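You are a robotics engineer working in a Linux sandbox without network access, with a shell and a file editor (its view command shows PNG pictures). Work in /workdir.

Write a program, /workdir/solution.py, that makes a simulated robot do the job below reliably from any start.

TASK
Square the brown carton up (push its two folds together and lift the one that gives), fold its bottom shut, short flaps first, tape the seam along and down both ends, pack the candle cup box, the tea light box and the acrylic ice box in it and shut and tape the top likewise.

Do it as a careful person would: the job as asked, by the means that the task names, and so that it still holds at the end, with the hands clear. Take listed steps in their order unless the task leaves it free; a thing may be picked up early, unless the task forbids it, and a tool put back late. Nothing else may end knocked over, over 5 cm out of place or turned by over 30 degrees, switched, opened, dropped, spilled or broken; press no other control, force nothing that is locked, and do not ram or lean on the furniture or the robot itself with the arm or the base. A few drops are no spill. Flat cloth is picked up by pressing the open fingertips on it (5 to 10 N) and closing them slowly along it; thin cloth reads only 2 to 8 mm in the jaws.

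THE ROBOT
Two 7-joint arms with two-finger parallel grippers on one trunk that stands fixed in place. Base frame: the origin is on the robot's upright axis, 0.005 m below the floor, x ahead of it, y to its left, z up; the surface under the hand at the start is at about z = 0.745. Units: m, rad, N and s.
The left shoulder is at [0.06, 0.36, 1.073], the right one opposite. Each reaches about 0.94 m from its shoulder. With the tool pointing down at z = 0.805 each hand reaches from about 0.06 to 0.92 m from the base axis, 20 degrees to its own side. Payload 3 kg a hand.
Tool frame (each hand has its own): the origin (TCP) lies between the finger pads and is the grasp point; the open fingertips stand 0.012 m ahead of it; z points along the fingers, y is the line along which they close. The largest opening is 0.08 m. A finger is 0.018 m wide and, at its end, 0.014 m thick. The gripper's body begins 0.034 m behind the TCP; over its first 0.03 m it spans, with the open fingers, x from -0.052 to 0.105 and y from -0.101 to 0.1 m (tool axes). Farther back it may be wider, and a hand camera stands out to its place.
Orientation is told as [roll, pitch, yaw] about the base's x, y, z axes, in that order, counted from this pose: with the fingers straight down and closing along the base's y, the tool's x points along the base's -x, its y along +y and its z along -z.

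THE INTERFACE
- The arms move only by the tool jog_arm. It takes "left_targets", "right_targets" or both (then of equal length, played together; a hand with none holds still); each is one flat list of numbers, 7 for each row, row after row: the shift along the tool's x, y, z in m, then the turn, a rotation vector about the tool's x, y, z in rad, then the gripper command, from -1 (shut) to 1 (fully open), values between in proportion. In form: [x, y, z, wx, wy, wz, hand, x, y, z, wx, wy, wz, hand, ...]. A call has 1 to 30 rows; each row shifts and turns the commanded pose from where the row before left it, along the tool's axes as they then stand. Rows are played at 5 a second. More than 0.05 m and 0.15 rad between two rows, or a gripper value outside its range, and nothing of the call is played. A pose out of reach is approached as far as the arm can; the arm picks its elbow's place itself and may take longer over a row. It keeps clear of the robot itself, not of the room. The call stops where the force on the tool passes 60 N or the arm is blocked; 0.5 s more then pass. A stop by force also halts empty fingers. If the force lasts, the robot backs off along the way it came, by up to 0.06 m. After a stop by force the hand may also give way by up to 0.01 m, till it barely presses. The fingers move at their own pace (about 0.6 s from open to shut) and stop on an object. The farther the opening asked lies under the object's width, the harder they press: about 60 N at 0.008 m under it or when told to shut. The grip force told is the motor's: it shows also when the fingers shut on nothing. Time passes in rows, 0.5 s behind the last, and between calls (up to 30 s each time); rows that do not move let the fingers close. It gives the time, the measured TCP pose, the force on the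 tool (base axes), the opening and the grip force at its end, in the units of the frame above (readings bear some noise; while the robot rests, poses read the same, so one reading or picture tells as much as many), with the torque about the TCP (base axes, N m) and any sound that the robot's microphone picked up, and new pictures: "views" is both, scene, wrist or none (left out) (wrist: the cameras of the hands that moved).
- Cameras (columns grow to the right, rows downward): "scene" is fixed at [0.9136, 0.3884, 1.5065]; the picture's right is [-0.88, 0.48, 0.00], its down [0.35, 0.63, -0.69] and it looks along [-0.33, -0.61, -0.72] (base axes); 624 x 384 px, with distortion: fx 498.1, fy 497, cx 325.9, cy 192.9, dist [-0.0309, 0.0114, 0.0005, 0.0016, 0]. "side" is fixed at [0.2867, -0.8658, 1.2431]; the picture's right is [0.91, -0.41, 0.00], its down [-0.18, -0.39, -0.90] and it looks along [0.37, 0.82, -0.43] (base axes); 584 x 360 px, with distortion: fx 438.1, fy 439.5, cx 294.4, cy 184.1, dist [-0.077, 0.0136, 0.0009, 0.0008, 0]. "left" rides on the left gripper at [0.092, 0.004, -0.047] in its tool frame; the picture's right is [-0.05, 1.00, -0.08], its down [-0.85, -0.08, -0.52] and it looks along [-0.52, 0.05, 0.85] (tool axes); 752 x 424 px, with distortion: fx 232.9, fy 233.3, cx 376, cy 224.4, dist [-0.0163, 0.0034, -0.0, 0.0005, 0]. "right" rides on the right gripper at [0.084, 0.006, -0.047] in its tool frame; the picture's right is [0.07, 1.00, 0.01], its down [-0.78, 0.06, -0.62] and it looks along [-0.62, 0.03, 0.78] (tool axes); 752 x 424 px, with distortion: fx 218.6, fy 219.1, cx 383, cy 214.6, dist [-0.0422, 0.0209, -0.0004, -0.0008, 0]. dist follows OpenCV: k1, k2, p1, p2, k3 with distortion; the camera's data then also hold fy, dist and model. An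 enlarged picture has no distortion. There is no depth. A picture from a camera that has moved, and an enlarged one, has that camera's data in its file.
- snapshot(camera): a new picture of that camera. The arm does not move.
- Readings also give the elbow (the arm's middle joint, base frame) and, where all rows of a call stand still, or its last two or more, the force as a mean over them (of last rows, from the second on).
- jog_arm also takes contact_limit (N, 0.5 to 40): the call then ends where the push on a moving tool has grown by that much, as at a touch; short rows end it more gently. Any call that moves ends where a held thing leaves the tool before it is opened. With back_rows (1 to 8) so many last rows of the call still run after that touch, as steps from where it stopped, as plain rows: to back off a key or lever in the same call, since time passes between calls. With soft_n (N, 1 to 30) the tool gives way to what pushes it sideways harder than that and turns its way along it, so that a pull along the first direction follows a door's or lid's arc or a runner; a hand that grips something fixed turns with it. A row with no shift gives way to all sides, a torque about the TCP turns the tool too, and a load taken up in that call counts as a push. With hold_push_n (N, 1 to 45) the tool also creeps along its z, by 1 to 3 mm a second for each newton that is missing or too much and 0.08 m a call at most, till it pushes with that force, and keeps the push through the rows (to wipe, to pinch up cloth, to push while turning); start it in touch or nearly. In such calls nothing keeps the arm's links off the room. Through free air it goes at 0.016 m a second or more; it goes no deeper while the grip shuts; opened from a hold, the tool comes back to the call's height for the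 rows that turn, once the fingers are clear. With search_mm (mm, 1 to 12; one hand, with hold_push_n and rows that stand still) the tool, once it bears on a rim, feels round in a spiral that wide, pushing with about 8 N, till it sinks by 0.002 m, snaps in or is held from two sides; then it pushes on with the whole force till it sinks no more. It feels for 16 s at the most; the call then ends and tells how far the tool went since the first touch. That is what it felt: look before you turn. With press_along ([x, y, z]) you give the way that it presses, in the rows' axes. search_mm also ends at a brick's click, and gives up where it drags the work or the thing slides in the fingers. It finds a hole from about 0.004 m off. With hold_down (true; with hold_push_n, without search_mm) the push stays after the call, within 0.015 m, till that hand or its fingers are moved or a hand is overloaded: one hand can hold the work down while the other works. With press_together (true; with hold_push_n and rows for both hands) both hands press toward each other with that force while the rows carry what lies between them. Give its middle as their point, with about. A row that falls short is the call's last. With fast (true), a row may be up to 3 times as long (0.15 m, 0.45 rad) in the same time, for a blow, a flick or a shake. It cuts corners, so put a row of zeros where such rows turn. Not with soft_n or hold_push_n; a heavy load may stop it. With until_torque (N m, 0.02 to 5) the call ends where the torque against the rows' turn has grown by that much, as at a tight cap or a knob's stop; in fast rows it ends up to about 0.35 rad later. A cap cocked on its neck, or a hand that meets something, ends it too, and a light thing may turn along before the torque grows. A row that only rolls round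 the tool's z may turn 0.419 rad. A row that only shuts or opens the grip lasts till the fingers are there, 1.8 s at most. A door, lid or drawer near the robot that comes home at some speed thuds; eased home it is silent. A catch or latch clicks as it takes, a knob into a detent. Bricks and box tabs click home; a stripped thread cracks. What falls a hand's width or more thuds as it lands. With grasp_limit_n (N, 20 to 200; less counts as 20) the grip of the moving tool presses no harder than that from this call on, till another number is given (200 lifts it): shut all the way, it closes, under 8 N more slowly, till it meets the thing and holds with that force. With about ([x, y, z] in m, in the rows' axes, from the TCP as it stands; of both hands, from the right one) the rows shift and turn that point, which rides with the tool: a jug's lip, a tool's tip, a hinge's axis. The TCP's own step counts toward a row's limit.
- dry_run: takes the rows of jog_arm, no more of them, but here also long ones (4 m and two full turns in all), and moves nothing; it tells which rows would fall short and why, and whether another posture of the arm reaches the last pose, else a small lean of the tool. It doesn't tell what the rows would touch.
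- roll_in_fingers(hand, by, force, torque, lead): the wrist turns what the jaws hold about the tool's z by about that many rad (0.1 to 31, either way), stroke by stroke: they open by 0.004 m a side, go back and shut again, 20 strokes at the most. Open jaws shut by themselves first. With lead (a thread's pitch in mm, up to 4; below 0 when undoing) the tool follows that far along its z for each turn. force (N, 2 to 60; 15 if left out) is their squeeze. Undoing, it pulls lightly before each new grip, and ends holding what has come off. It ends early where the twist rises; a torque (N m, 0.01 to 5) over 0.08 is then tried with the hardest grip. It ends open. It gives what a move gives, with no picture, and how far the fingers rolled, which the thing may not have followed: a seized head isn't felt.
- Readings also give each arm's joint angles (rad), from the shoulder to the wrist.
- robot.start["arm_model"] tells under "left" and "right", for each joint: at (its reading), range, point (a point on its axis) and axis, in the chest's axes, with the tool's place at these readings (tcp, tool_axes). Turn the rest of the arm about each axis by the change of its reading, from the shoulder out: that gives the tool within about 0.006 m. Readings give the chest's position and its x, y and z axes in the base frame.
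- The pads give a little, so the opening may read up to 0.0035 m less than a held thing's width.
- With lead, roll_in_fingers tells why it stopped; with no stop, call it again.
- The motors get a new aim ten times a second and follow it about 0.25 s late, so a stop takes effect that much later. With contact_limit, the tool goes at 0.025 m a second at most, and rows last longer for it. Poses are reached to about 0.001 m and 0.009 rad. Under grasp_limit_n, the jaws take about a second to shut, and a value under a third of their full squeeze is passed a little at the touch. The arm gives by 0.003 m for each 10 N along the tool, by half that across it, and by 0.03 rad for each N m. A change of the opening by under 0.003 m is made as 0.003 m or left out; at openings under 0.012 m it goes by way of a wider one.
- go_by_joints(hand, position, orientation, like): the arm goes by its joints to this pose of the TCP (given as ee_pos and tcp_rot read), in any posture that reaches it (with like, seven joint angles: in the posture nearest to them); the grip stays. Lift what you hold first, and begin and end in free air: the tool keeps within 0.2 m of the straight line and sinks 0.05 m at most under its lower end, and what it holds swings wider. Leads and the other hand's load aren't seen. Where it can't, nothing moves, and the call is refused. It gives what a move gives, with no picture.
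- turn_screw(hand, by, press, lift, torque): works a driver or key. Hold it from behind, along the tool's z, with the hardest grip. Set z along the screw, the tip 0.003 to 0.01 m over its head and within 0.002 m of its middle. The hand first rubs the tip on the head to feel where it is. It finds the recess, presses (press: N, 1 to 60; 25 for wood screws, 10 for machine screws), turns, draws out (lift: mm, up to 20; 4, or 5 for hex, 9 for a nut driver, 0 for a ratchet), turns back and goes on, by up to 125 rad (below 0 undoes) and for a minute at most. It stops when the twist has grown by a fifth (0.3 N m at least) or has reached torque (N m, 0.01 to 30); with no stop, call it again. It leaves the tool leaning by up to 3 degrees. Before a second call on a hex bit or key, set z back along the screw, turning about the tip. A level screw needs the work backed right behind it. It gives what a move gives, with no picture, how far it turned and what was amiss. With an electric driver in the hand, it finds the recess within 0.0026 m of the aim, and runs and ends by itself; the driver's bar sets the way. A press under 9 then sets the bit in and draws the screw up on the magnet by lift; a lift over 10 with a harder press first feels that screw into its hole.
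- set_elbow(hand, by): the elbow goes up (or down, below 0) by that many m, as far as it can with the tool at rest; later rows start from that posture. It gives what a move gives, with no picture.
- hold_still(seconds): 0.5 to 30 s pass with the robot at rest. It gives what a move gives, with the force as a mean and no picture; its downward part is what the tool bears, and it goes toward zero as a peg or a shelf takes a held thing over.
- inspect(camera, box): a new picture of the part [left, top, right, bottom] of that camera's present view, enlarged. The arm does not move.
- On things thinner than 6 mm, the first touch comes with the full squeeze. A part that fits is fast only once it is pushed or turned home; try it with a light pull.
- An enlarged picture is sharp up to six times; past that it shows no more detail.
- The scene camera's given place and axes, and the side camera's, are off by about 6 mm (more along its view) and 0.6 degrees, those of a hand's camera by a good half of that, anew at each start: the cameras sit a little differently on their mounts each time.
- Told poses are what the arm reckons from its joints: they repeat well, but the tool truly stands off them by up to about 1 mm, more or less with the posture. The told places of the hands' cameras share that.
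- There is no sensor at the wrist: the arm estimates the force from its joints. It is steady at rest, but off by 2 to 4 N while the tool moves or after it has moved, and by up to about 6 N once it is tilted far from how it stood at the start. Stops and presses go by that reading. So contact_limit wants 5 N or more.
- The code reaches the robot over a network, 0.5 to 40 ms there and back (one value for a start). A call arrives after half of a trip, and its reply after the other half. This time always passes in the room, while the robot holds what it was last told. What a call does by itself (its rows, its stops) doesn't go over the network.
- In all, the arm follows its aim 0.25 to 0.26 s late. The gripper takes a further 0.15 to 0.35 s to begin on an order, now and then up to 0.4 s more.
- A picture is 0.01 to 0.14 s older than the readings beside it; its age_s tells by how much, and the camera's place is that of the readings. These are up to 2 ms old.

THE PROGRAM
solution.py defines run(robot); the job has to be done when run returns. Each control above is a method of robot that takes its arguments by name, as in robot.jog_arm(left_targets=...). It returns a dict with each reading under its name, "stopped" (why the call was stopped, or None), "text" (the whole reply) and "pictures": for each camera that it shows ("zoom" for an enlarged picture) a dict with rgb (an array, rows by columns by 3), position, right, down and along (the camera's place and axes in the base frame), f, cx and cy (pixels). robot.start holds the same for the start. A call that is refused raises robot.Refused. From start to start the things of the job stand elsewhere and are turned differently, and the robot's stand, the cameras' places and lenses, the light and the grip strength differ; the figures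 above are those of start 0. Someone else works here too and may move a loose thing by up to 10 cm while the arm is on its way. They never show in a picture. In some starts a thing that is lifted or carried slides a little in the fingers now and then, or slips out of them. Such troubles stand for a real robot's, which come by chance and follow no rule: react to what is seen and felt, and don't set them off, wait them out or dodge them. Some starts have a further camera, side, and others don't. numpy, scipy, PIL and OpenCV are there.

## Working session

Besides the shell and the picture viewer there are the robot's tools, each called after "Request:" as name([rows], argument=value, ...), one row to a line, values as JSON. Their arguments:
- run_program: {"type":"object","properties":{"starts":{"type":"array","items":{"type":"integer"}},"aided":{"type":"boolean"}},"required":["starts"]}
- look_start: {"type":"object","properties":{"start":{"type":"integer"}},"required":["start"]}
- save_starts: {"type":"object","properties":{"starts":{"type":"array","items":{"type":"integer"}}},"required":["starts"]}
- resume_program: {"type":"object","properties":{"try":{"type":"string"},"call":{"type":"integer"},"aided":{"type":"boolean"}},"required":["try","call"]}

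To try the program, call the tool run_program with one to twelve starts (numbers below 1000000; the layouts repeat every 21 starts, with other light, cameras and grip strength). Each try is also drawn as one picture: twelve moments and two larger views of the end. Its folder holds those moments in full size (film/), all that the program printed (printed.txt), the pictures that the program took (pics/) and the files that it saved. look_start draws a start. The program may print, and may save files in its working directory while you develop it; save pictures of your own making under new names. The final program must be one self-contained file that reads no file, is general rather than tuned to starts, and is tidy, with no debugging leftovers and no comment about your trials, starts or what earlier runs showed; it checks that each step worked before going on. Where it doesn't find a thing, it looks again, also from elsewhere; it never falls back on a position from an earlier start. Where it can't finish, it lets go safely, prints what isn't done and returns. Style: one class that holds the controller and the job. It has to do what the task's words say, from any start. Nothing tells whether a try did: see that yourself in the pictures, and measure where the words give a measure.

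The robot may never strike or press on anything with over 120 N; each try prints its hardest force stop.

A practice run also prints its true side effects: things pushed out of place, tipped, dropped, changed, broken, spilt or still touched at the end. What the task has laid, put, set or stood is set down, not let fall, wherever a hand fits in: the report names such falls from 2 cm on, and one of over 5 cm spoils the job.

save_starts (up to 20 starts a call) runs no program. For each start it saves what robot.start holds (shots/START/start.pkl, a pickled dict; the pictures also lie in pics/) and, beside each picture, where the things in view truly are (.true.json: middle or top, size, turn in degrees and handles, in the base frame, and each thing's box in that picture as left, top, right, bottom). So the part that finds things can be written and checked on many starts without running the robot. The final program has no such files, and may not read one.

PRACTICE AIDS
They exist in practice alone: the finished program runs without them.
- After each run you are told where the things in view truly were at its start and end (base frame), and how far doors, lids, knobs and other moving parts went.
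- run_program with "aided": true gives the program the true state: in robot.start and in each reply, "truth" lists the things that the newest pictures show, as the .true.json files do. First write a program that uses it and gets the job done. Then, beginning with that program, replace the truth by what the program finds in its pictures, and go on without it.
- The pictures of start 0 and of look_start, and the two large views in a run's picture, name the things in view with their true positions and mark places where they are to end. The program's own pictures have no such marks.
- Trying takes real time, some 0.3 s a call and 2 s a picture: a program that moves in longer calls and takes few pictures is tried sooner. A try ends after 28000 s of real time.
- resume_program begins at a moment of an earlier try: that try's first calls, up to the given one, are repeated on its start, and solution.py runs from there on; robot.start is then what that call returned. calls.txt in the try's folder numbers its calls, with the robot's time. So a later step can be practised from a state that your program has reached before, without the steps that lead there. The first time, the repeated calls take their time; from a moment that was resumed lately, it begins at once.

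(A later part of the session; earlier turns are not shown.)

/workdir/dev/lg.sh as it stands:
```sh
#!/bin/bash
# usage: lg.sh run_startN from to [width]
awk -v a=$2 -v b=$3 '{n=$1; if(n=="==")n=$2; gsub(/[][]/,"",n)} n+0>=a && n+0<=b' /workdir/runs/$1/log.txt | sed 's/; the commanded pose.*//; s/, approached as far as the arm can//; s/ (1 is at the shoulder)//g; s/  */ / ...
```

```bash
cd /workdir && cat src/f_open.py src/g_flaps.py src/h_tape.py
```

```text
    # ------------------------------------------------------------------ squaring the carton up

    def lay_out(self):
        """Draws the flat carton toward its place till both hands have room to open it."""
        carton, blocks = self.carton, blocks_of(self.others(self.carton))
        self.find(carton)
        for wanted in (0.03, 0.02, 0.012, 0.008, 0.004, 0):
            spare = [room(*way, blocks) for stage in OPENING for way in opening(carton, *stage).items()]
            spare.append(most_room(raising(changed(carton, angle=35), 0.02), 0, blocks))
            if min(spare) > wanted or near(carton, self.work.flat, 0.012, 5):
                return
            self.slide(carton, self.work.flat)
        raise RuntimeError("the carton does not slide")

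    def open_up(self):
        """Pushes the carton's two folds together and lifts the one that gives."""
        self.lay_out()
        stages = [opening(self.carton, *stage) for stage in OPENING]
        self.approach(self.carton, {hand: raised(pose, 0.06) for hand, pose in stages[0].items()})
        self.move({hand: raised(pose, 0.012) for hand, pose in stages[0].items()}, speed=0.08)
        self.settle()
        self.aim = {hand: self.pose(hand) for hand in HANDS}
        self.move(*stages[:2], speed=0.03)
        self.move(*stages[2:3], speed=0.015)
        self.log("pressed")
        self.move(*stages[3:4], speed=0.015)
        self.log("6")
        self.move(*stages[4:], speed=0.04, spin=0.25)
        self.log("opened")
        self.wait(SETTING)
        self.move(*stages[:5:-1], *(opening(self.carton, angle, -0.004, 12, 25) for angle in (35, 25)), speed=0.04, spin=0.25)
        self.move({hand: (position + axes[:, 0] * 0.02 + UP * 0.04,) for hand, (position, axes) in self.aim.items()}, speed=0.1)
        self.carton.angle = 35.0
        self.find(self.carton)
        require(self.carton.angle > 15, "the carton stays flat")

    def stand_up(self):
        """Lifts the half open carton by a bottom flap, and stands it on its top flaps."""
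        carton = self.carton
        (hand, pose), (_, before) = min(zip(raising(carton), raising(carton, 0.04)),
                                        key=lambda ways: max(strain(hand, *pose[:2]) for hand, pose in ways))
        self.make_way(hand)
        self.approach(carton, {hand: raised(back_from(pose, 0.08), 0.05)})
        self.follow({hand: [raised(before, -0.02), raised(pose, -0.02), raised(pose, 0.005)]}, speed=0.1)
        self.shut_on_flaps([hand], lift=0.18)
        goal = self.standing(self.work.place, carton.yaw + wrap(self.work.yaws[False] - carton.yaw, 180), False)
        goal.angle, out = carton.angle, heading(goal.yaw + 90)
        position, camera = hinge_of(goal, out) + UP * 0.054, turn(UP, goal.yaw - carton.yaw) @ pose[1][:, 0]
        self.move({hand: (position + UP * 0.06, frame(-slant(out, 10), camera))}, speed=0.12)
        self.log("hanging")
        self.move({hand: (position, frame(-slant(out, 5), camera))}, speed=0.04)
        vars(carton).update(vars(goal))
        self.let_go([hand])
        self.find_carton()

    def shear(self):
        """Works the carton past square by its short flaps, so that it springs back to square."""
        carton = self.carton
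        goal = self.standing(self.work.place, carton.yaw + wrap(self.work.yaws[False] - carton.yaw, 180), False)
        beyond = 135 if carton.angle < 90 else 70
        self.pinch(held_flaps(carton, False), 5 - np.mean(carton.folds[::2]), 10)
        self.move(bending(held_flaps(carton, False), 25, 0.03), speed=0.1)
        for start, end, seconds in ((carton.angle, beyond, SETTING), (beyond, 90, 0.5)):
            states = [changed(goal, angle=angle) for angle in np.linspace(start, end, 12)]
            self.move(*(bending(held_flaps(state, False), 25, 0.03) for state in states), speed=0.1, spin=0.45)
            self.wait(seconds)
        self.move(bending(held_flaps(goal, False), 12, 0.001), speed=0.05)
        vars(carton).update(vars(goal))
        self.let_go(HANDS)
        self.find_carton()
        require(abs(carton.angle - 90) < 3, "the carton does not stay square")
        self.squared = True

    # ------------------------------------------------------------------ flaps

    def shut_on_flaps(self, hands, lift=0.0):
        self.settle(hands, SHUT)
        self.shift(hands, UP * lift)
        require(all(0.0012 < self.gap(hand) < 0.006 for hand in hands), "a flap is not in the fingers")

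    def pinch(self, flaps, splay, tilt):
        """Takes hold of flaps that are splayed so far, and brings them to the hands' tilt."""
        poses = {hand: (*on_flap(*flap, splay, tilt), jaws(0.026 + 0.001 * abs(tilt - splay))) for hand, flap in flaps.items()}
        self.approach(self.carton, {hand: back_from(pose, 0.07) for hand, pose in poses.items()})
        self.move(poses, speed=0.08)
        self.move({hand: (*on_flap(*flap, tilt), jaws(0.02)) for hand, flap in flaps.items()}, speed=0.05)
        self.shut_on_flaps(flaps)

    def let_go(self, hands, opening=0.04):
        self.settle(hands, jaws(opening))
        self.withdraw(hands, 0.06)

    def splay(self, long):
        """Bends two opposite flaps outward till they stay there."""
        flaps = held_flaps(self.carton, long)
        self.pinch(flaps, 0, 35 if long else 22)
        stages = (45, 0), (60, 0.01), (75, 0.03), (90, 0.05), (107, 0.08), (90, 0.06), (70, 0.03), (55, 0.01), (55, 0.001)
        self.move(*(bending(flaps, *stage) for stage in stages), speed=0.1, spin=0.5)
        self.carton.folds[int(long)::2] = -52
        self.let_go(HANDS)
        self.find_carton()
        require(max(self.carton.folds[int(long)::2]) < -25, "the flaps do not stay out")

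    def swivel(self, long):
        """Turns the carton till its long or its short walls face the hands."""
        by = wrap(self.work.yaws[long] - self.carton.yaw + 60, 180) - 60
        self.draw_by_flap(changed(self.carton, middle=self.work.place + UP * self.carton.middle[2], yaw=self.carton.yaw + by))

    def draw_by_flap(self, goal):
        """Slides and turns the carton to a goal by its near flap."""
        carton = self.carton
        flaps, splay = swivelling(carton, goal.middle, goal.yaw - carton.yaw), -carton.folds[flap_index(carton, near_flap(carton))]
        tilt = np.clip(splay, 0, 20)
        self.make_way("left")
        self.pinch({"left": flaps[0]}, splay, tilt)
        self.move(*(bending({"left": flap}, tilt, 0.001) for flap in flaps), speed=0.08, spin=0.5)
        vars(carton).update(vars(goal))
        self.let_go(["left"])
        self.find_carton()
        require(near(carton, goal, 0.02, 6), "the carton does not follow")

    def push_in(self, outs, deepest):
        """Pushes flaps in, and holds them till their creases have set."""
        self.move(pushing(self.carton, outs, -62), speed=0.1)
        self.move(*(pushing(self.carton, outs, fold) for fold in np.linspace(-55, deepest, 20)), speed=0.045)
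        self.log("pushed")
        self.wait(SETTING)
        self.move(*(pushing(self.carton, outs, fold) for fold in (90, 75, 60, 45)), speed=0.04)
        self.withdraw(outs, 0.06)

    def fold_short_flaps(self, deepest):
        """Folds both at once, so that each hand holds the carton against the other."""
        carton, outs = self.carton, sides(self.carton, False)
        self.approach(carton, pushing(carton, outs, -62, 0.05))
        self.push_in(outs, deepest)
        carton.folds[::2] = deepest / 2
        self.find_carton()
        require(min(carton.folds[::2]) > 35, "a short flap stands up again")

    def fold_last_flap(self):
        """One hand holds the carton down by its folded long flap while the other one pushes the second in."""
        carton, outs = self.carton, sides(self.carton, True)
        pusher, holder = sorted(HANDS, key=lambda hand: carton.folds[flap_index(carton, outs[hand])])
        down, flap = pressing(carton, outs[holder], outs[holder]), {pusher: outs[pusher]}
        self.approach(carton, {holder: raised(down[0], 0.03), **pushing(carton, flap, -62, 0.05)})
        self.follow({holder: down}, speed=0.05)
        self.push_in(flap, 100)
        self.follow({holder: down[::-1]}, speed=0.04)
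        carton.folds[1::2] = 50
        self.find_carton()
        require(min(carton.folds[1::2]) > 30, "a long flap stands up again")

    def trap_short_flaps(self):
        """The right hand holds the short flaps shut while the left one rolls the far long flap over them. Then the
        right one presses that flap home, so that it keeps them down."""
        carton, out = self.carton, far_side(self.carton)
        index = flap_index(carton, out)
        rest = min(carton.folds[index], 45)
        before = trapping(carton, rest, 0.07)
        self.approach(carton, {**before, "left": (*back_from(before["left"], 0.07), jaws(0.036))})
        self.move(before, speed=0.08)
        self.shut_on_flaps(["left"])
        self.move(*(trapping(carton, fold, -0.003) for fold in np.linspace(rest, 40, 10)), trapping(carton, 45, 0.02),
                  trapping(carton, 58, 0.06), speed=0.06, spin=0.5)
        down = pressing(carton, out, -out)
        self.follow({"right": [raised(down[1], 0.025), down[1]]}, speed=0.06)
        self.let_go(["left"], 0.014)
        self.log("handed over")
        self.follow({"right": down[2:]}, speed=0.04)
        self.wait(SETTING)
        self.follow({"right": down[::-1]}, speed=0.04)
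        carton.folds[::2], carton.folds[index] = 85, 50
        self.find_carton()
        require(carton.folds[index] > 30, "the long flap does not stay over the short ones")

    def clasp(self, turned, height, lift):
        """Takes the carton between the fingertips of both hands, and lifts it."""
        carton, outs = self.carton, sides(self.carton, True)
        self.approach(carton, {hand: (carton.middle + slant(out, 35) * 0.22, lean(out, 25), OPEN) for hand, out in outs.items()})
        self.move(*(clasping(carton, height + over, turned, -away) for over, away in ((0.17, 0.06), (0.06, 0.04), (0, 0.03))))
        self.settle()
        self.aim = {hand: self.pose(hand) for hand in HANDS}
        free = self.force("left") - self.force("right")
        self.move(clasping(carton, height, turned, SQUEEZE), speed=0.04)
        self.move(clasping(carton, height + lift, turned, SQUEEZE), speed=0.07)
        self.log("clasped", (self.force("left") - self.force("right") - free) @ outs["left"])
        require((self.force("left") - self.force("right") - free) @ outs["left"] > 5, "the carton is not clasped")

    def bring_carton(self, place):
        """Brings the squared carton to a place, turned as the work wants it."""
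        carton, long = self.carton, abs(wrap(self.carton.yaw, 180)) < 45
        goal = changed(carton, middle=np.r_[place[:2], carton.middle[2]], yaw=carton.yaw + wrap(self.work.yaws[long] - carton.yaw, 180))
        if near(carton, goal, 0.012, 4):
            return
        if min(carton.folds) < 20:
            return self.draw_by_flap(goal)
        self.clasp(180, 0.02, 0.015)
        self.move(*(clasping(step, 0.035, 180, SQUEEZE) for step in between(carton, goal)), clasping(goal, 0.021, 180, SQUEEZE),
                  clasping(goal, 0.021, 180, -0.03), speed=0.05, spin=0.3)
        self.move(clasping(goal, 0.19, 180, -0.06))
        vars(carton).update(vars(goal))
        self.find_carton()

    def restore_carton(self):
        self.bring_carton(self.work.place)

    def turn_over(self):
        """Turns the carton between both hands onto its shut bottom."""
        carton = changed(self.carton)
        self.clasp(0, 0, 0.06)
        self.move(*(clasping(carton, 0.06, turned, SQUEEZE) for turned in range(6, 181, 6)),
                  clasping(carton, -0.035, 180, SQUEEZE), speed=0.07)
        self.move(clasping(carton, -0.05, 180, SQUEEZE), speed=0.025, contact_limit=8)
        self.log("turned")
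        vars(self.carton).update(vars(self.standing(carton.middle, carton.yaw, True)))
        self.move(clasping(carton, -0.047, 180, -0.03), speed=0.06)
        self.move(clasping(carton, 0.17, 180, -0.06))
        self.work.room_ahead = np.zeros((0, 3))
        self.find_carton()

    def pack(self, name):
        """Sets a box crosswise into the carton."""
        box, (offset, height, roll, *pitches) = next(box for box in self.boxes if box.name == name), PACKING[name]
        self.clear_away(box, self.work.room_ahead, pitches)
        along = heading(wrap(self.carton.yaw - 90, 180) + 90)
        middle = np.r_[(self.carton.middle + along * offset)[:2], self.table + height]
        goals = [changed(box, middle=middle, yaw=bearing(along) + by, frame=turn(np.cross(along, UP), roll)) for by in (90, -90)]
        goal, over = self.take(box, goals, pitches), 0.095 if roll else 0.06
        self.approach(self.carton, {self.load.hand: raised(self.holding(goal), over + 0.04)})
        self.set_down(goal, over)
        self.boxes = [other for other in self.boxes if other is not box]

    # ------------------------------------------------------------------ tape

    def hold_down(self, along, axes, opening, depth):
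        """Presses the left fingertips on the long flaps, so that they lie shut."""
        pose = touching(self.carton.middle + seam(self.carton) * along + UP * TO_SHUT_FACE, UP, axes), axes, jaws(opening)
        if self.holding_down:
            self.travel({"left": raised(pose, 0.07)})
        else:
            self.approach(self.carton, {"left": raised(pose, 0.07)})
        self.move({"left": raised(pose, 0.005)}, speed=0.05)
        self.move({"left": raised(pose, -depth)}, speed=0.02)
        self.holding_down = True
        self.log("holding")

    def roll(self, *places, speed=0.04):
        """Brings the gun's roller through places: along the seam, over the carton's middle, and the gun's slope."""
        way = []
        for place in places:
            count = int(abs(place[2] - self.roller[2]) / 5) + 1
            way += [self.holding(rolling(self.carton, *step)) for step in np.linspace(self.roller, place, count + 1)[1:]]
            self.roller = np.array(place)
        self.follow({"right": way + way[-1:] * 2}, speed=speed, spin=0.45)
        self.log("roll")

    def roller_place(self):
        position, axes = self.pose("right")
        offset = position + axes @ (self.load.offset + self.load.axes @ ROLLER) - self.carton.middle
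        return np.array([offset @ seam(self.carton), offset[2]])

    def give(self, normal, slope):
        """How far the roller yields to 1 N from a surface whose normal is given in the section."""
        lever = np.cross(rolling(self.carton, 0, 0, slope).frame @ ROLLER, seam(self.carton) * normal[0] + UP * normal[1])
        return 0.00015 + 0.03 * lever @ lever

    def feel(self, place, normal):
        """Presses the roller on a surface expected at `place`. Returns by how much that stands out farther."""
        direction = seam(self.carton) * normal[0] + UP * normal[1]
        step = np.r_[normal, 0] * self.give(normal, place[2]) * ROLLING_FORCE
        free = self.force("right") @ direction
        for attempt in range(1, 7):
            self.roll(place - step * attempt, speed=0.02)
            if self.force("right") @ direction - free > 0.6 * ROLLING_FORCE:
                return (self.roller_place() - place[:2]) @ normal
        raise RuntimeError("the roller does not meet the carton")

    def straighten_gun(self):
        """The left hand looks at the hanging gun, and pushes it straight where it has drooped in the right one's fingers."""
        load, ahead, (position, axes) = self.load, seam(self.carton), self.aim["right"]
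        for _ in range(3):
            self.travel({"left": (self.carton.middle - ahead * 0.04 + UP * 0.34, lean(-ahead, 45), OPEN)})
            self.look_at_load("left", (0, 7, 14, 21))
            if load.axes[2, 0] < sin(2.5):
                return
            load.axes, tool = DOWN, lean(axes[:, 2], 70)
            pose = touching(position + axes @ (load.offset + DOWN @ SIDE_PLATE - UP * 0.005), axes[:, 2], tool), tool, jaws(0.014)
            before, away = ((pose[0] + axes[:, 2] * distance, *pose[1:]) for distance in (0.08, 0.16))
            self.follow({"left": [raised(away, 0.1), before]})
            self.follow({"left": [pose] * 3}, speed=0.04)
            self.log("straightened")
            self.follow({"left": [before, raised(away, 0.1)]})
        raise RuntimeError("the tape gun does not sit straight")

    def tape_far_end(self):
        self.roll((0.118, 0.007, 10))
        far = 0.1085 + self.feel((0.1085, 0.007, 10), (1, 0))
        pressed = far - ROLLING_FORCE * self.give((1, 0), 10)
        self.roll((pressed, 0.048, 10))
        self.roll((pressed, 0.066, 10), (far - 0.018, 0.069, 10))
        return far

    def tape_seam(self, far):
        """Rolls along the seam, while the left hand changes from its near end to its far one."""
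        left = sides(self.carton, True)["left"]
        top = 0.0638 + self.feel((far - 0.02, 0.0638, 10), (0, 1))
        places = [(along, top - 1.2 * ROLLING_FORCE * self.give((0, 1), slope), slope)
                  for along, slope in ((0.06, 10), (-0.005, 10), (-0.025, -5), (-0.045, -18), (-0.065, -32), (-0.085, -45))]
        self.roll(*places[:2])
        self.shift(["left"], UP * 0.06, speed=0.1)
        self.move({"left": (self.aim["left"][0] + left * 0.2 + UP * 0.03, lean(left, 15), jaws(0.028))})
        self.roll(*places[2:])
        self.hold_down(0.06, lean(left, 15), 0.028, 0.005)

    def tape_near_end(self):
        """Rolls down the near wall and tips the gun till its blade cuts the tape."""
        self.roll((-0.097, 0.061, -52), (-0.117, 0.064, -62), (-0.117, 0.041, -65), speed=0.025)
        pressed = -0.1085 - self.feel((-0.1085, 0.041, -65), (-1, 0)) + ROLLING_FORCE * self.give((-1, 0), -65)
        self.roll((pressed, 0.005, -65))
        for slope in range(-54, -11, 6):
            self.roll((pressed, 0.005, slope))
            if "snap" in self.reading["text"]:
                break
        self.roll((-0.13, 0.01, slope))

    def tape(self):
        """Lays one strip up the far end, along the seam and down the near end."""
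        carton = self.carton
        self.clear_away(self.gun, self.work.whole_room)
        self.restore_carton()
        self.take(self.gun, [self.gun])
        self.home("right")
        self.roller = 0.14, 0.12, 10
        aside = np.array([0.6, -0.3, self.table + 0.36]), self.holding(rolling(carton, 0, 0, -70))[1]
        self.follow({"right": [aside, self.holding(rolling(carton, *self.roller))]})
        self.straighten_gun()
        self.hold_down(-0.07, lean(-seam(carton), 20), 0.074, 0.007)
        self.roll(self.roller, (0.14, 0.007, 10), speed=0.15)
        self.settle(["right"])
        self.aim["right"] = self.pose("right")
        self.tape_seam(self.tape_far_end())
        self.tape_near_end()
        self.holding_down = False
        self.shift(["left"], UP * 0.08, speed=0.1)
        self.home("left")
        self.roll((-0.13, 0.15, -10), speed=0.15)
        self.move({"right": aside})
        self.home("right")
        carton.folds[:] = 90
        self.set_down(changed(self.gun))
        self.find_carton()
        require(min(carton.folds[1::2]) > 66, "the tape does not hold the flaps")
```

```bash
cd /workdir && echo S19; dev/lg.sh 078_start19 46 85 200; echo S7; dev/lg.sh 078_start7 84 126 200; echo S6; dev/lg.sh 078_start6 84 132 200
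```

```text
S19
== 46 step 2 make_room_to_open t=136
48 found: carton off [-0. 0. 5.] yaw -0.4 ang 2.0 support 0.43
50 approach: carton off [-0. 0. 5.] yaw -0.4 ang 2.0 | there off [-4. 1. 5.] yaw 0.9 ang 2.0 | gain -0.01 support 0.33
 [52] ['stopped in row 6 (right hand']
55 slid: L[-1.1 -0.8 -0.3] R[-2.9 -7.6 16.5] | th 2.0 mid [ 0.471 -0.098 0.739] yaw -87.9
58 found: carton off [-2. -5. 5.] yaw 0.2 ang 2.0 support 0.46
60 approach: carton off [-2. -5. 5.] yaw 0.1 ang 2.0 | there off [-1. 1. 5.] yaw -0.9 ang 2.0 | gain 0.00 support 0.30
66 pressed: L[1.5 6.4 4. ] R[ 0.1 -7.7 -0.9] | th 2.0 mid [ 0.472 -0.097 0.739] yaw -87.5
69 6: L[1.9 1.3 2.6] R[ 0.5 0.3 -1.6] | th 2.0 mid [ 0.472 -0.099 0.739] yaw -87.6
72 opened: L[ 1.1 0.6 -2.6] R[-1.1 -1. -2.3] | th 2.0 mid [ 0.471 -0.093 0.739] yaw -87.6
78 found: carton off [-4. -6. 5.] yaw -0.1 ang 5.9 support 0.53
80 trouble: L[ 0.5 -0.4 -0.1] R[ 0.7 -1. -0.6] | th 2.0 mid [ 0.471 -0.094 0.739] yaw -87.4
85 found: carton off [-3. -6. 5.] yaw -0.2 ang 5.9 support 0.50
S7
 [84] ['stopped in row 7 (right hand']
87 slid: L[ 0.7 -1.1 0.2] R[16.7 -2. 14.4] | th 30.3 mid [ 0.662 -0.285 0.784] yaw -77.8
90 found: tape gun off [-0. -1. 1.] yaw -0.1 support 0.89
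92 approach: tape gun off [-0. -1. 1.] yaw -0.1 | there off [ 1. -2. 1.] yaw 1.3 | gain 0.00 support 0.73
 [94] ['stopped in row 6 (right hand']
97 slid: L[ 0.5 -1.5 -0.3] R[12.6 -2.6 12.2] | th 30.8 mid [ 0.661 -0.283 0.784] yaw -78.6
100 found: tape gun off [-0. -1. 1.] yaw -0.3 support 0.88
102 approach: tape gun off [-0. -1. 1.] yaw -0.3 | there off [ 1. -2. 1.] yaw 1.0 | gain 0.00 support 0.74
 [104] ['stopped in row 6 (right hand']
107 slid: L[ 1. -1.5 0.9] R[ 7. 0.1 16.8] | th 30.8 mid [ 0.661 -0.283 0.784] yaw -78.6
110 found: tape gun off [-0. -0. 1.] yaw -0.3 support 0.87
== 110 step 4 fetch_gun t=279
112 approach: carton off [ -5. -19. 0.] yaw 11.5 ang 29.0 | there off [ -3. -11. 0.] yaw -1.3 ang 35.3 | gain 0.04 support 0.49
114 trouble: L[ 0.7 -1.1 0.9] R[1. 3.4 1.2] | th 30.8 mid [ 0.661 -0.283 0.785] yaw -78.6
119 found: carton off [-2. -1. 0.] yaw -0.4 ang 30.6 support 0.53
121 approach: carton off [-2. -1. 0.] yaw -0.4 ang 30.6 | there off [-2. -2. 0.] yaw 0.3 ang 31.1 | gain 0.01 support 0.48
 [122] ['right hand out of reach: row 2 (row 2: joint 6 at its end; short by 0.004 m and 0.0 rad)'] [ 2. -0.3 -2.1 2.8 0. -0.6 -2. ]
124 trouble: L[ 1.5 -0.2 0.1] R[2.4 1.5 2.4] | th 30.8 mid [ 0.661 -0.283 0.784] yaw -78.6
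S6
86 found: carton off [-2. -2. -0.] yaw 0.1 ang 31.8 support 0.49
== 86 step 3 open_up t=229
88 found: tape gun off [ 1. -0. 1.] yaw 0.2 support 0.85
90 approach: tape gun off [ 1. -0. 1.] yaw 0.2 | there off [1. 1. 1.] yaw 1.0 | gain 0.00 support 0.72
 [92] ['stopped in row 6 (right hand']
95 slid: L[-2.3 0.7 0.4] R[10.4 10.8 16.7] | th 31.3 mid [ 0.61 -0.171 0.771] yaw -105.4
98 found: tape gun at [ 0.908 -0.422 0.762] 91.3 support 0.65
100 approach: tape gun off [-22. -15. 1.] yaw -20.7 | there off [-22. -14. 1.] yaw -19.2 | gain 0.06 support 0.63
 [102] ['stopped in row 5 (right hand']
105 slid: L[-1.5 1.6 1.6] R[ 6.2 13.5 15.1] | th 31.2 mid [ 0.609 -0.169 0.771] yaw -113.1
108 found: tape gun off [ -7. -24. 1.] yaw -19.9 support 0.69
110 approach: tape gun off [ -7. -24. 1.] yaw -19.9 | there off [-11. -26. 1.] yaw -21.4 | gain 0.03 support 0.64
 [112] ['stopped in row 6 (right hand']
115 slid: L[-2.5 0.2 2.6] R[ 4.1 13.8 15.9] | th 31.1 mid [ 0.603 -0.157 0.771] yaw -108.2
118 found: tape gun off [-13. -75. 1.] yaw -58.7 support 0.74
120 approach: tape gun off [-13. -75. 1.] yaw -58.7 | there off [-16. -76. 1.] yaw -59.3 | gain 0.05 support 0.60
 [122] ['stopped in row 5 (right hand']
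125 slid: L[-1.3 0.6 2.8] R[ 5.1 2.3 16.7] | th 30.7 mid [ 0.598 -0.151 0.77 ] yaw -107.7
128 found: tape gun off [1. 2. 1.] yaw 0.3 support 0.93
130 trouble: L[-2. 0.6 2.4] R[-1.8 0.7 1.5] | th 30.7 mid [ 0.597 -0.151 0.77 ] yaw -107.6
```

```bash
cd /workdir && echo S9; dev/lg.sh 078_start9 258 297 200; echo S15; dev/lg.sh 078_start15 528 556 200
```

```text
S9
258 roll: [ -0.13 0.15 -10. ] [-0.1294 0.1496] R[-1.2 -0.9 -2.8] L[-0.1 0.4 1.5]
262 load: tape gun off [ 0. 0. -2.] yaw 0.1 pitch -0.6 shift [ 1.7 -0. 2.5] support 0.90 gap 0.0221 33 N
266 lowered: [-0.0004 0.0003 -0.0017] L[-0.6 0.3 0.6] R[-1.5 0.1 -4.6] | th 88.8 mid [ 0.56 -0.139 0.854] yaw -169.3
271 found: carton off [ 3. -24. 0.] yaw 0.2 ang 91.5 support 0.27
273 found: carton off [ 2. -25. 0.] yaw -0.1 ang 88.0 support 0.26
275 trouble: L[-1.8 -0.6 -0.3] R[-0.8 0.4 -0.2] | th 88.8 bb=90 fb=90 lb=90 rb=90 mid [ 0.56 -0.14 0.854] yaw -169.6
280 found: carton off [ 2. -24. 0.] yaw 0.1 ang 88.5 support 0.30
280 carton: off [ 2. -24. 0.] yaw 0.4 ang 88.2 folds [90. 90. 90. 90.] || th 88.8 bb=90 fb=90 lb=90 rb=90 mid [ 0.56 -0.14 0.854] yaw -169.6
282 approach: carton off [ 2. -24. 0.] yaw 0.4 ang 88.2 | there off [ 6. -24. 0.] yaw 0.4 ang 87.8 | gain 0.00 support 0.21
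289 clasped: 26.0153 L[-6.6 11.1 -3.4] R[ 0.6 -13.1 1.4] | th 88.8 bb=90 fb=90 lb=90 rb=90 mid [ 0.566 -0.164 0.869] yaw -169.1
 [292] ['left hand out of reach: row 20 (row 20: joint 5, 6 at its end; short by 0.002 m and 0.052 rad)'] [-0.5 0.4 1.1 1.9 -2.9 -0.6 0.8]
294 trouble: L[-1.7 -0.7 0.2] R[-0.5 -1.4 0.1] | th 88.8 bb=90 fb=90 lb=90 rb=90 mid [ 0.563 -0.142 0.854] yaw -169.8
 [296] ['left hand out of reach: row 2 (row 2: joint 5, 6 at its end; short by 0.016 m and 0.017 rad)'] [-0.6 0.4 1.2 1.9 -2.8 -0.6 0.8]
 [297] ['left hand out of reach: row 2 (row 2: joint 5, 6 at its end; short by 0.011 m and 0.052 rad)'] [-0.6 0.4 1.2 1.9 -2.9 -0.6 0.9]
S15
530 load: tape gun off [3. 0. 1.] yaw -0.2 pitch 1.4 shift [ 0. -0. -1.8] support 0.00 gap 0.0220 38 N
534 lowered: [ 0.0008 -0.0002 -0.0006] L[-1.3 -1. 1. ] R[ 1. 0.2 -1.1] | th 88.4 fb=90 ft=90 mid [ 0.599 -0.081 0.797] yaw 179.9
539 found: carton off [-2. 47. 1.] yaw 0.4 ang 90.3 support 0.31
541 found: carton off [-8. 74. 1.] yaw 0.5 ang 95.9 support 0.26
543 trouble: L[ 1.2 -0.8 -1.1] R[-1.6 -1.1 -1.9] | th 88.4 fb=90 bt=90 ft=90 lt=90 rt=90 mid [ 0.599 -0.081 0.797] yaw 179.8
548 found: carton off [-2. 46. 1.] yaw 0.3 ang 90.4 support 0.31
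550 found: carton off [-1. 20. 1.] yaw 0.0 ang 89.0 support 0.27
550 carton: off [0. 1. 1.] yaw -0.1 ang 91.6 folds [90. 90. 90. 90.] || th 88.4 fb=90 bt=90 ft=90 lt=90 rt=90 mid [ 0.599 -0.081 0.797] yaw 179.8
553 found: tape gun off [ 0. 0. -0.] yaw -0.7 support 0.91
555 approach: tape gun off [ 0. 0. -0.] yaw -0.7 | there off [-2. 2. -0.] yaw -0.8 | gain 0.00 support 0.53
```

```bash
cd /workdir && cat dev/vf.py; cat dev/looks.py | head -40; ls runs/078_start9/*/ | head -20; ls runs/078_start9 | head -20; cat src/a_image.py
```

```text
exec(open('/workdir/dev/looks.py').read())
def flap_curve(views, carton, n, folds):
    res = []
    for fold in folds:
        c = changed(carton, folds=np.where(np.arange(4) == n, fold, carton.folds))
        blocks = shape(c)[0]
        lines = edges_of(blocks[3 * n + 1:3 * n + 2])
        which, share = sampling(lines, 0.006)
        pts, ahead = along_lines(lines, which, share), along_lines(lines, which, share + 0.01)
        mid, al, fl, _ = blocks[3 * n + 1]
        r = (pts - mid) @ fl / (fl @ fl)
        row = []
        for v in views:
            px = project(v, pts); m = shows(v, px) & in_sight(pts, v.picture['position'], blocks)
            nr = unit((project(v, ahead) - px)[:, ::-1] * [1, -1] + 1e-12)
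            e = edge_profiles(v, px, nr, 4)[:, 6:11].max(axis=1)
            for part in (r > 0.99, abs(r) < 0.99):
                row += [e[m & part].mean() if (m & part).any() else np.nan, (m & part).sum()]
        res.append(row)
    return np.array(res)
data = []
for f, l in tagged(sys.argv[1], 'carton:'):
    views, st, truth = load(f); c = changed(st.carton)
    locate(views, c, 0.14, c.yaw + np.arange(-90, 90, 3))
    t = true_folds(c, truth); folds = np.arange(-60, 101, 2)
    print(f.split('/')[-2:], 'exp', np.round(st.carton.folds), 'local', np.round(c.folds), 'true', np.round(t))
    data.append((f, st.carton.folds, c.folds, t, [flap_curve(views, c, n, folds) for n in range(4)]))
pickle.dump(data, open('/workdir/tmp/vf.pkl', 'wb'))
import glob, pickle, sys, re
src = ''.join(open(f).read() for f in sorted(glob.glob('/workdir/src/[a-x]_*.py')))
exec(compile(src, 'all', 'exec'))
def load(f):
    d = pickle.load(open(f, 'rb')); st = SimpleNamespace(**d['state'])
    views = [view_of({**p, 'rgb': cv2.imdecode(p['rgb'], -1)}, st.mounts[p['hand']]) for p in d['pics']]
    return views, st, d['truth']
def tagged(pattern, tag):
    for log in sorted(glob.glob('/workdir/runs/%s/log.txt' % pattern)):
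        for l in open(log):
            m = re.match(r'(\d+) %s' % tag, l)
            if m:
                f = log.replace('log.txt', 'look_%s.pkl' % m.group(1))
                if os.path.exists(f): yield f, l
def true_folds(c, truth):
    out = np.full(4, np.nan)
    for k, v in truth.items():
        if 'flap' in k and v['centre'][2] > c.middle[2]:
            w = k.split()[2]; wall = truth.get('brown carton' if w == 'front' else 'brown carton %s wall' % w) or v
            d = np.array(wall['centre']) - c.middle
            a, b = np.linalg.solve(np.array([heading(c.yaw), heading(c.yaw + c.angle)])[:, :2].T, d[:2])
            out[(1 if b > 0 else 3) if w in ('front', 'back') else (0 if a > 0 else 2)] = v['now']
    return out
runs/078_start9/film/:
00_0s.png
01_66s.png
02_90s.png
03_132s.png
04_173s.png
05_241s.png
06_312s.png
07_428s.png
08_533s.png
09_651s.png
10_677s.png
11_718s.png

runs/078_start9/pics/:
000_left.json
000_left.png
000_right.json
000_right.png
000_scene.json
calls.txt
film
film.png
log.txt
look_102.pkl
look_104.pkl
look_119.pkl
look_121.pkl
look_130.pkl
look_132.pkl
look_14.pkl
look_147.pkl
look_150.pkl
look_159.pkl
look_16.pkl
look_161.pkl
look_172.pkl
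look_176.pkl
look_179.pkl
look_184.pkl
# ---------------------------------------------------------------------- shapes
# A block is four rows: its middle and its three half edges. A line is its two ends.
BLOCK_EDGES = np.array([[np.r_[1, np.roll([end, a, b], axis)] for end in (-1, 1)]
                        for a in (-1, 1) for b in (-1, 1) for axis in range(3)])


def thing(name, middle, yaw=0.0, **more):
    return SimpleNamespace(name=name, middle=np.array(middle, float), yaw=yaw, pitch=0.0, frame=np.eye(3), **more)


def laid(box, floor):
    """The ways in which a box may lie at its place on a floor of that height."""
    long, wide, high = BOXES[box.name]
    return [changed(box, size=size, middle=np.r_[box.middle[:2], floor + size[2] / 2])
            for size in ((long, wide, high), (long, high, wide))]


def changed(item, **changes):
    return SimpleNamespace(**{**vars(item), **changes})


def near(item, goal, distance, degrees):
    return np.linalg.norm(item.middle - goal.middle) < distance and abs(item.yaw - goal.yaw) < degrees


def carton_blocks(carton):
    """Walls and flaps. A lying carton is placed by its lowest wall, a standing one by its middle."""
    across, tube = (UP, Y) if carton.lying else (Y, UP)
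    short = X * cos(carton.angle) + across * sin(carton.angle)
    end = X * sin(carton.angle) - across * cos(carton.angle)
    middle = short * WIDTH / 2 * carton.lying
    walls = [(X * LENGTH / 2, end, short * WIDTH / 2, SHORT_HINGE), (short * WIDTH / 2, across, X * LENGTH / 2, LONG_HINGE)]
    walls += [(-place, -out, along, hinge) for place, out, along, hinge in walls]
    blocks = []
    for (place, out, along, hinge), upper_fold in zip(walls, carton.folds):
        blocks.append([middle + place + out * BOARD / 2, along, tube * hinge, out * BOARD / 2])
        for way, fold in ((tube, upper_fold), (-tube, carton.lower_fold)):
            flap, board = (way * cos(fold) - out * sin(fold)) * FLAP / 2, (out * cos(fold) + way * sin(fold)) * BOARD / 2
            blocks.append([middle + place + way * hinge + flap + board, along - unit(along) * 0.003, flap, board])
    return blocks


def ring(middle, radius):
    return [[middle + heading(angle) * radius, middle + heading(angle + 15) * radius] for angle in range(0, 360, 15)]


def edges_of(blocks):
    return np.einsum("eki,bij->bekj", BLOCK_EDGES, blocks).reshape(-1, 2, 3)


def axes_of(item):
    return item.frame @ turn(UP, item.yaw) @ turn(Y, item.pitch)


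def shape(item):
    """The blocks that a thing fills and the edges by which it is known, in the base frame."""
    if item.name == "tape gun":
        blocks = [[X * -0.0515 - UP * 0.001, X * 0.063, Y * 0.0105, UP * 0.0155],
                  [ROLL_TOP - UP * 0.026, X * 0.05, Y * 0.05, UP * 0.025], [X * 0.155 - Y * 0.03, X * 0.035, Y * 0.025, UP * 0.025]]
        lines = [*edges_of(blocks[:1]), *ring(ROLL_TOP, 0.054), *ring(ROLL_TOP, 0.037)]
    elif item.name == "leaflet":
        foot, half, rise = Y * -0.096 + UP * 0.004, X * 0.21, Y * 0.144 + UP * 0.258
        blocks = [[foot + rise / 2 + Y * 0.1, half, rise / 2, Y * 0.1]]
        lines = [[foot - half, foot + half], [foot - half, foot - half + rise], [foot + half, foot + half + rise]]
    else:
        blocks = carton_blocks(item) if item.name == "carton" else [[0 * X, *np.diag(item.size) / 2]]
        lines = edges_of(blocks)
    spin = axes_of(item).T
    return np.array(blocks) @ spin + np.outer([1, 0, 0, 0], item.middle), np.array(lines) @ spin + item.middle


def bulk(item):
    """The blocks to keep out of. For the carton, one spans each pair of opposite walls with their flaps."""
    blocks, axes = shape(item)[0], axes_of(item)
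    if item.name != "carton":
        return blocks
    pairs = [edges_of(blocks[np.arange(12) // 3 % 2 == long]).reshape(-1, 3) @ axes for long in (0, 1)]
    return [np.r_[[corners.min(axis=0) + corners.max(axis=0)], np.diag(np.ptp(corners, axis=0))] / 2 @ axes.T for corners in pairs]


def blocks_of(items):
    return [block for item in items if item for block in bulk(item)]


def outline(item):
    """Points along the edges of a thing's blocks."""
    lines = edges_of(shape(item)[0])
    return np.concatenate([along_lines(lines, *sampling(lines, 0.029)), lines[::3].reshape(-1, 3)])


def between(item, goal):
    """A thing at steps along its straight way to a goal."""
    count = int(np.linalg.norm(goal.middle - item.middle) / 0.03 + abs(goal.yaw - item.yaw) / 10) + 2
    return [changed(item, middle=middle, yaw=yaw)
            for middle, yaw in zip(np.linspace(item.middle, goal.middle, count), np.linspace(item.yaw, goal.yaw, count))]


def clearance(points, blocks):
    """How far the nearest of the points stays from the blocks, below 0 inside one. Takes many sets of points at once."""
    least = np.ones(points.shape[:-2])
    for middle, *halves in blocks:
        inverse = np.linalg.inv(halves)
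        beyond = (abs((points - middle) @ inverse) - 1) / length(inverse.T)
        least = np.minimum(least, beyond.max(axis=-1).min(axis=-1, initial=1.0))
    return least


def sampling(lines, spacing):
    """Spreads points over lines: for each its line and its share of the way along that."""
    counts = np.round(np.linalg.norm(lines[:, 1] - lines[:, 0], axis=1) / spacing + 0.1).astype(int)
    return np.repeat(np.arange(len(lines)), counts), np.concatenate([(np.arange(n) + 0.5) / max(n, 1) for n in counts])


def along_lines(lines, which, share):
    return lines[which, 0] + (lines[which, 1] - lines[which, 0]) * share[:, None]


def in_sight(points, eye, blocks):
    seen = np.ones(len(points), bool)
    for middle, *halves in blocks:
        inverse = np.linalg.inv(halves * (1 - 0.0003 / np.linalg.norm(halves, axis=1))[:, None])
        start, way = (points - middle) @ inverse, (eye - points) @ inverse + 1e-9
        low, high = (-1 - start) / way, (1 - start) / way
        seen &= np.minimum(low, high).max(axis=1).clip(0) >= np.maximum(low, high).min(axis=1)
    return seen


# ---------------------------------------------------------------------- pictures

def view_of(picture, mount):
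    """A picture made ready for measuring. `mount.error` corrects the place and the axes of its camera."""
    lab = cv2.GaussianBlur(cv2.cvtColor(np.float32(picture["rgb"]) / 255, cv2.COLOR_RGB2Lab), (0, 0), 0.7)
    colour = lab * np.float32([1, 1.5, 1.5])
    edges = edge_field(colour)
    return SimpleNamespace(picture=picture, mount=mount, colour=colour, edges=np.float32(np.dstack([edges.real, edges.imag])),
                           tint=lab[..., 1:] / (lab[..., :1] + 16))


def project(view, points):
    """The pixels at which points show; far outside the picture for those behind the camera."""
    picture, error = view.picture, view.mount.error
    axes = np.column_stack([picture["right"], picture["down"], picture["along"]])
    local = (points - picture["position"] - axes @ error[:3]) @ (axes @ Rotation.from_rotvec(error[3:]).as_matrix())
    depth = np.maximum(local[..., 2], 1e-6)
    x, y = (local[..., 0] / depth).clip(-2.5, 2.5), (local[..., 1] / depth).clip(-1.6, 1.6)
    k1, k2, p1, p2 = picture.get("dist", np.zeros(5))[:4]
    square = x * x + y * y
    scale = np.maximum(1 + square * (k1 + square * k2), 0.75) + 2 * (p1 * y + p2 * x)
    return np.stack([picture["cx"] + picture["f"] * (x * scale + p2 * square),
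                     picture["cy"] + picture.get("fy", picture["f"]) * (y * scale + p1 * square)], axis=-1)


def shows(view, pixels):
    return ((pixels > 3) & (pixels < np.array(view.tint.shape[1::-1]) - 4)).all(axis=-1)


def sample(image, pixels):
    return cv2.remap(image, np.float32(pixels), None, cv2.INTER_LINEAR, borderMode=cv2.BORDER_REPLICATE)


def edge_field(image):
    """Edges as complex numbers: the square of the gradient, summed over the colours."""
    gradient = cv2.Sobel(image, -1, 1, 0, scale=1 / 8) + 1j * cv2.Sobel(image, -1, 0, 1, scale=1 / 8)
    return (gradient ** 2).sum(axis=-1)


def level_grid(middle, cells, cell=CELL):
    steps = np.arange(-cells, cells + 1) * cell
    return middle + steps[None, :, None] * X + steps[:, None, None] * Y


def level_maps(views, grid, tint=None, contrast=2.5):
    """What the views agree on in a level plane: its edges, and where it has the given tint."""
    edges, paint, count = 0, np.zeros(grid.shape[:2]), 0.5
    for view in views:
        pixels = project(view, grid)
        shown, field = shows(view, pixels), edge_field(sample(view.colour, pixels))
        edges, count = edges + shown * field / (abs(field) + contrast ** 2), count + shown
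        if tint is not None:
            off = np.linalg.norm(sample(view.tint, pixels) - tint, axis=-1) / (0.15 + 0.15 * np.hypot(*tint))
            paint += shown * np.exp(-off ** 2)
    return edges / count, cv2.blur(paint / count, (3, 3))


def candidates(views, item, within, yaws):
    """Yields (score, middle, yaw), best first: where within that distance a thing's level edges and its colour show."""
    blocks, lines = shape(item)
    lines = lines[abs(lines[:, 1, 2] - lines[:, 0, 2]) < 0.1 * np.linalg.norm(lines[:, 1] - lines[:, 0], axis=1)]
    which, share = sampling(lines, CELL)
    points = along_lines(lines, which, share)
    seen = in_sight(points, item.middle + UP * 0.3, blocks)
    offsets, outward = points[seen] - item.middle, np.cross(UP, (lines[:, 1] - lines[:, 0])[which[seen]])
    outward /= np.copysign(np.linalg.norm(outward, axis=1), (outward * offsets).sum(axis=1))[:, None]
    reach, rim = int(within / CELL), int(np.linalg.norm(offsets[:, :2], axis=1).max() / CELL) + 6
    scores = np.zeros((len(yaws), 2 * reach + 1, 2 * reach + 1), np.float32)
    layers = np.round((offsets[:, 2] - offsets[:, 2].max()) / 0.009)
    for part in (layers == layer for layer in np.unique(layers) if np.mean(layers == layer) > 0.05):
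        grid = level_grid(item.middle + UP * offsets[part, 2].mean(), reach + rim)
        edges, paint = level_maps(views, grid, TINTS.get(item.name))
        maps = cv2.GaussianBlur(np.float32(np.dstack([edges.real, edges.imag, paint])), (0, 0), 0.8)
        for score, yaw in zip(scores, yaws):
            places, outs = (vectors[part] @ turn(UP, yaw - item.yaw).T for vectors in (offsets, outward))
            doubled = (outs[:, 0] + 1j * outs[:, 1]) ** 2
            pattern = np.zeros((2 * rim + 1, 2 * rim + 1, 3), np.float32)
            for channel, aside, weight in ((0, 0, doubled.real), (1, 0, doubled.imag), (2, -0.01, 1), (2, 0.012, -0.8)):
                cells = np.round((places + outs * aside) / CELL).astype(int) + rim
                np.add.at(pattern, (cells[:, 1], cells[:, 0], channel), weight)
            score += cv2.matchTemplate(maps, pattern, cv2.TM_CCORR) / len(offsets)
    grid = level_grid(item.middle, reach)
    while scores.max() > 0:
        best = np.unravel_index(scores.argmax(), scores.shape)
        yield float(scores[best]), grid[best[1:]], float(yaws[best[0]])
        scores[:, np.linalg.norm(grid - grid[best[1:]], axis=-1) < rim * CELL / 2] = 0


def edge_profiles(view, pixels, normals, span):
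    """For each pixel, how clearly an edge crosses its normal at every half pixel within the span."""
    field = sample(view.edges, pixels[:, None] + normals[:, None] * np.arange(-span, span + 0.1, 0.5)[:, None])
    doubled = np.column_stack([normals[:, 0] ** 2 - normals[:, 1] ** 2, 2 * normals[:, 0] * normals[:, 1]])
    strength = np.float32((field * doubled[:, None]).sum(axis=-1).clip(0))
    return strength / (cv2.dilate(strength, np.ones((1, 9))) + 1.5 ** 2)


def normals_of(pixels, ahead):
    return unit((ahead - pixels)[:, ::-1] * [1, -1] + 1e-12)


def line_support(views, lines, blocks):
    """The share of the lines, as far as they are in sight, that lies on the pictures' edges."""
    which, share = sampling(lines, 0.006)
    points, found = along_lines(lines, which, share), [np.zeros(15)]
    for view in views:
        pixels = project(view, points)
        normals = normals_of(pixels, project(view, along_lines(lines, which, share + 0.01)))
        seen = shows(view, pixels) & in_sight(points, view.picture["position"], blocks)
        found.append(edge_profiles(view, pixels, normals, 4)[seen, 6:11].max(axis=1))
    return np.concatenate(found).mean()


def seen_fold(views, carton, index):
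    """The fold at which the tip and the sides of an upper flap show. Where none shows, it is the one expected."""
    found = [(0.53, carton.folds[index])]
    for fold in range(-60, 76, 2):
        blocks = shape(changed(carton, folds=np.where(np.arange(4) == index, fold, carton.folds)))[0]
        lines = edges_of(blocks[[3 * index + 1]])
        found.append((np.sqrt(line_support(views, lines[6::3], blocks) * line_support(views, lines[1::3], blocks)), fold))
    return max(found)[1]


def adjust(knobs, amounts):
    for (owner, name, step), amount in zip(knobs, amounts):
        setattr(owner, name, getattr(owner, name) + step * amount)


def best_amounts(profiles, slopes, span, blurs):
    """The knob amounts that bring the most points onto edges; `slopes` tells the pixels that each moves them."""
    rows, amounts = np.arange(len(profiles)), np.zeros(slopes.shape[1])

    def cost(trial, table):
        place = (2 * (slopes @ trial + span)).clip(0, 4 * span - 1e-3)
        low, high = table[rows, place.astype(int)], table[rows, place.astype(int) + 1]
        return trial @ trial - (low + (high - low) * (place % 1)).sum(), 2 * trial - 2 * (high - low) @ slopes

    for blur in blurs:
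        blurred = cv2.GaussianBlur(profiles, (0, 1), 2 * blur)
        for knob in np.eye(len(amounts)):
            amounts = min(amounts + knob * np.linspace(-1, 1, 21)[:, None], key=lambda trial: cost(trial, blurred)[0])
        amounts = minimize(cost, amounts, args=(blurred,), jac=True, method="BFGS", options={"maxiter": 80}).x
    return amounts, -cost(amounts, profiles)[0] / len(profiles)


def fit(views, items, knobs, span=16):
    """Turns knobs, (owner, attribute, likely error), till the things' edges lie on the pictures'. Returns the share that do."""
    def outlines():
        return [np.concatenate(parts) for parts in zip(*map(shape, items))]

    def trace(ahead=0.0):
        points = along_lines(outlines()[1], which, share + ahead)
        return np.concatenate([project(view, points[mask]) for view, mask in zip(views, masks)])

    support = 0.0
    for blurs in ((3, 1.5), (1.2, 0.6)):
        blocks, lines = outlines()
        which, share = sampling(lines, 0.009)
        spots = along_lines(lines, which, share)
        masks = [shows(view, project(view, spots)) & in_sight(spots, view.picture["position"], blocks) for view in views]
        owner = np.repeat(np.arange(len(views)), np.sum(masks, axis=1))
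        if len(owner) < 20:
            return 0.0
        pixels = trace()
        normals = normals_of(pixels, trace(0.01))
        profiles = np.concatenate([edge_profiles(views[n], pixels[owner == n], normals[owner == n], span)
                                   for n in np.unique(owner)])
        slopes = []
        for knob in knobs:
            adjust([knob], [0.01])
            slopes.append(((trace() - pixels) * normals).sum(axis=1) * 100)
            adjust([knob], [-0.01])
        amounts, support = best_amounts(profiles, np.column_stack(slopes), span, blurs)
        adjust(knobs, amounts)
    return support


def knobs_of(item, height=0.0):
    knobs = [(item, "middle", X * 0.008), (item, "middle", Y * 0.008), (item, "middle", UP * height), (item, "yaw", 5.0)]
    if item.name == "carton" and item.angle != FLAT:
        knobs += [(item, "angle", 6.0)] + [(item, "folds", flap * 10) for flap in np.eye(4)[item.folds < 85] if not item.lying]
    return knobs


def locate(views, item, within, yaws, tries=3, height=0.0):
    """Moves a thing to the place that the pictures bear out best. Returns the share of its edges that show there."""
    found = []
    for score, middle, yaw in islice(candidates(views, item, within, yaws), tries):
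        trial = changed(item, middle=middle, yaw=yaw)
        support = fit(views, [trial], knobs_of(trial, height))
        found.append((score + 2 * support, support, trial))
    _, support, trial = max(found, key=lambda entry: entry[0], default=(0, 0.0, item))
    vars(item).update(vars(trial))
    return support


def table_edges(views, height, inside):
    """Up to four square-set lines, (outward normal, offset), that show clearly round the points known to be on the table."""
    grid = level_grid(np.r_[inside.mean(axis=0)[:2], height], 230)
    edges = level_maps(views, grid, contrast=5.0)[0]
    points, edges = grid[abs(edges) > 0.15], edges[abs(edges) > 0.15]
    lines = []
    for angle in np.arange(0, 360, 0.5):
        normal, least = heading(angle), (inside @ heading(angle)).max()
        cells = ((points @ normal - least) / CELL + 1).clip(0, 150).astype(int)
        votes = np.bincount(cells, (edges * np.exp(-2j * np.radians(angle))).real.clip(0) ** 2, 151)[1:-1]
        votes = np.convolve(votes, [-1, -1, 0, 1, 2, 1, 0, -1, -1], "same")
        lines.append((votes.max(), normal, least + (votes.argmax() + 0.5) * CELL))
    best = max((lines[start::180] for start in range(180)), key=lambda four: sum(map(first, four)))
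    return [(normal, offset) for votes, normal, offset in best if votes > 100]


def short_of_wall(leaflet, edges):
    """A line, (normal, offset), that keeps the hands off the wall behind the leaflet."""
    back = heading(leaflet.yaw + 90)
    lines = [(-normal, 0.64 - offset) for normal, offset in edges if normal @ back < -0.8]
    return lines[0] if lines else (back, leaflet.middle @ back)
```

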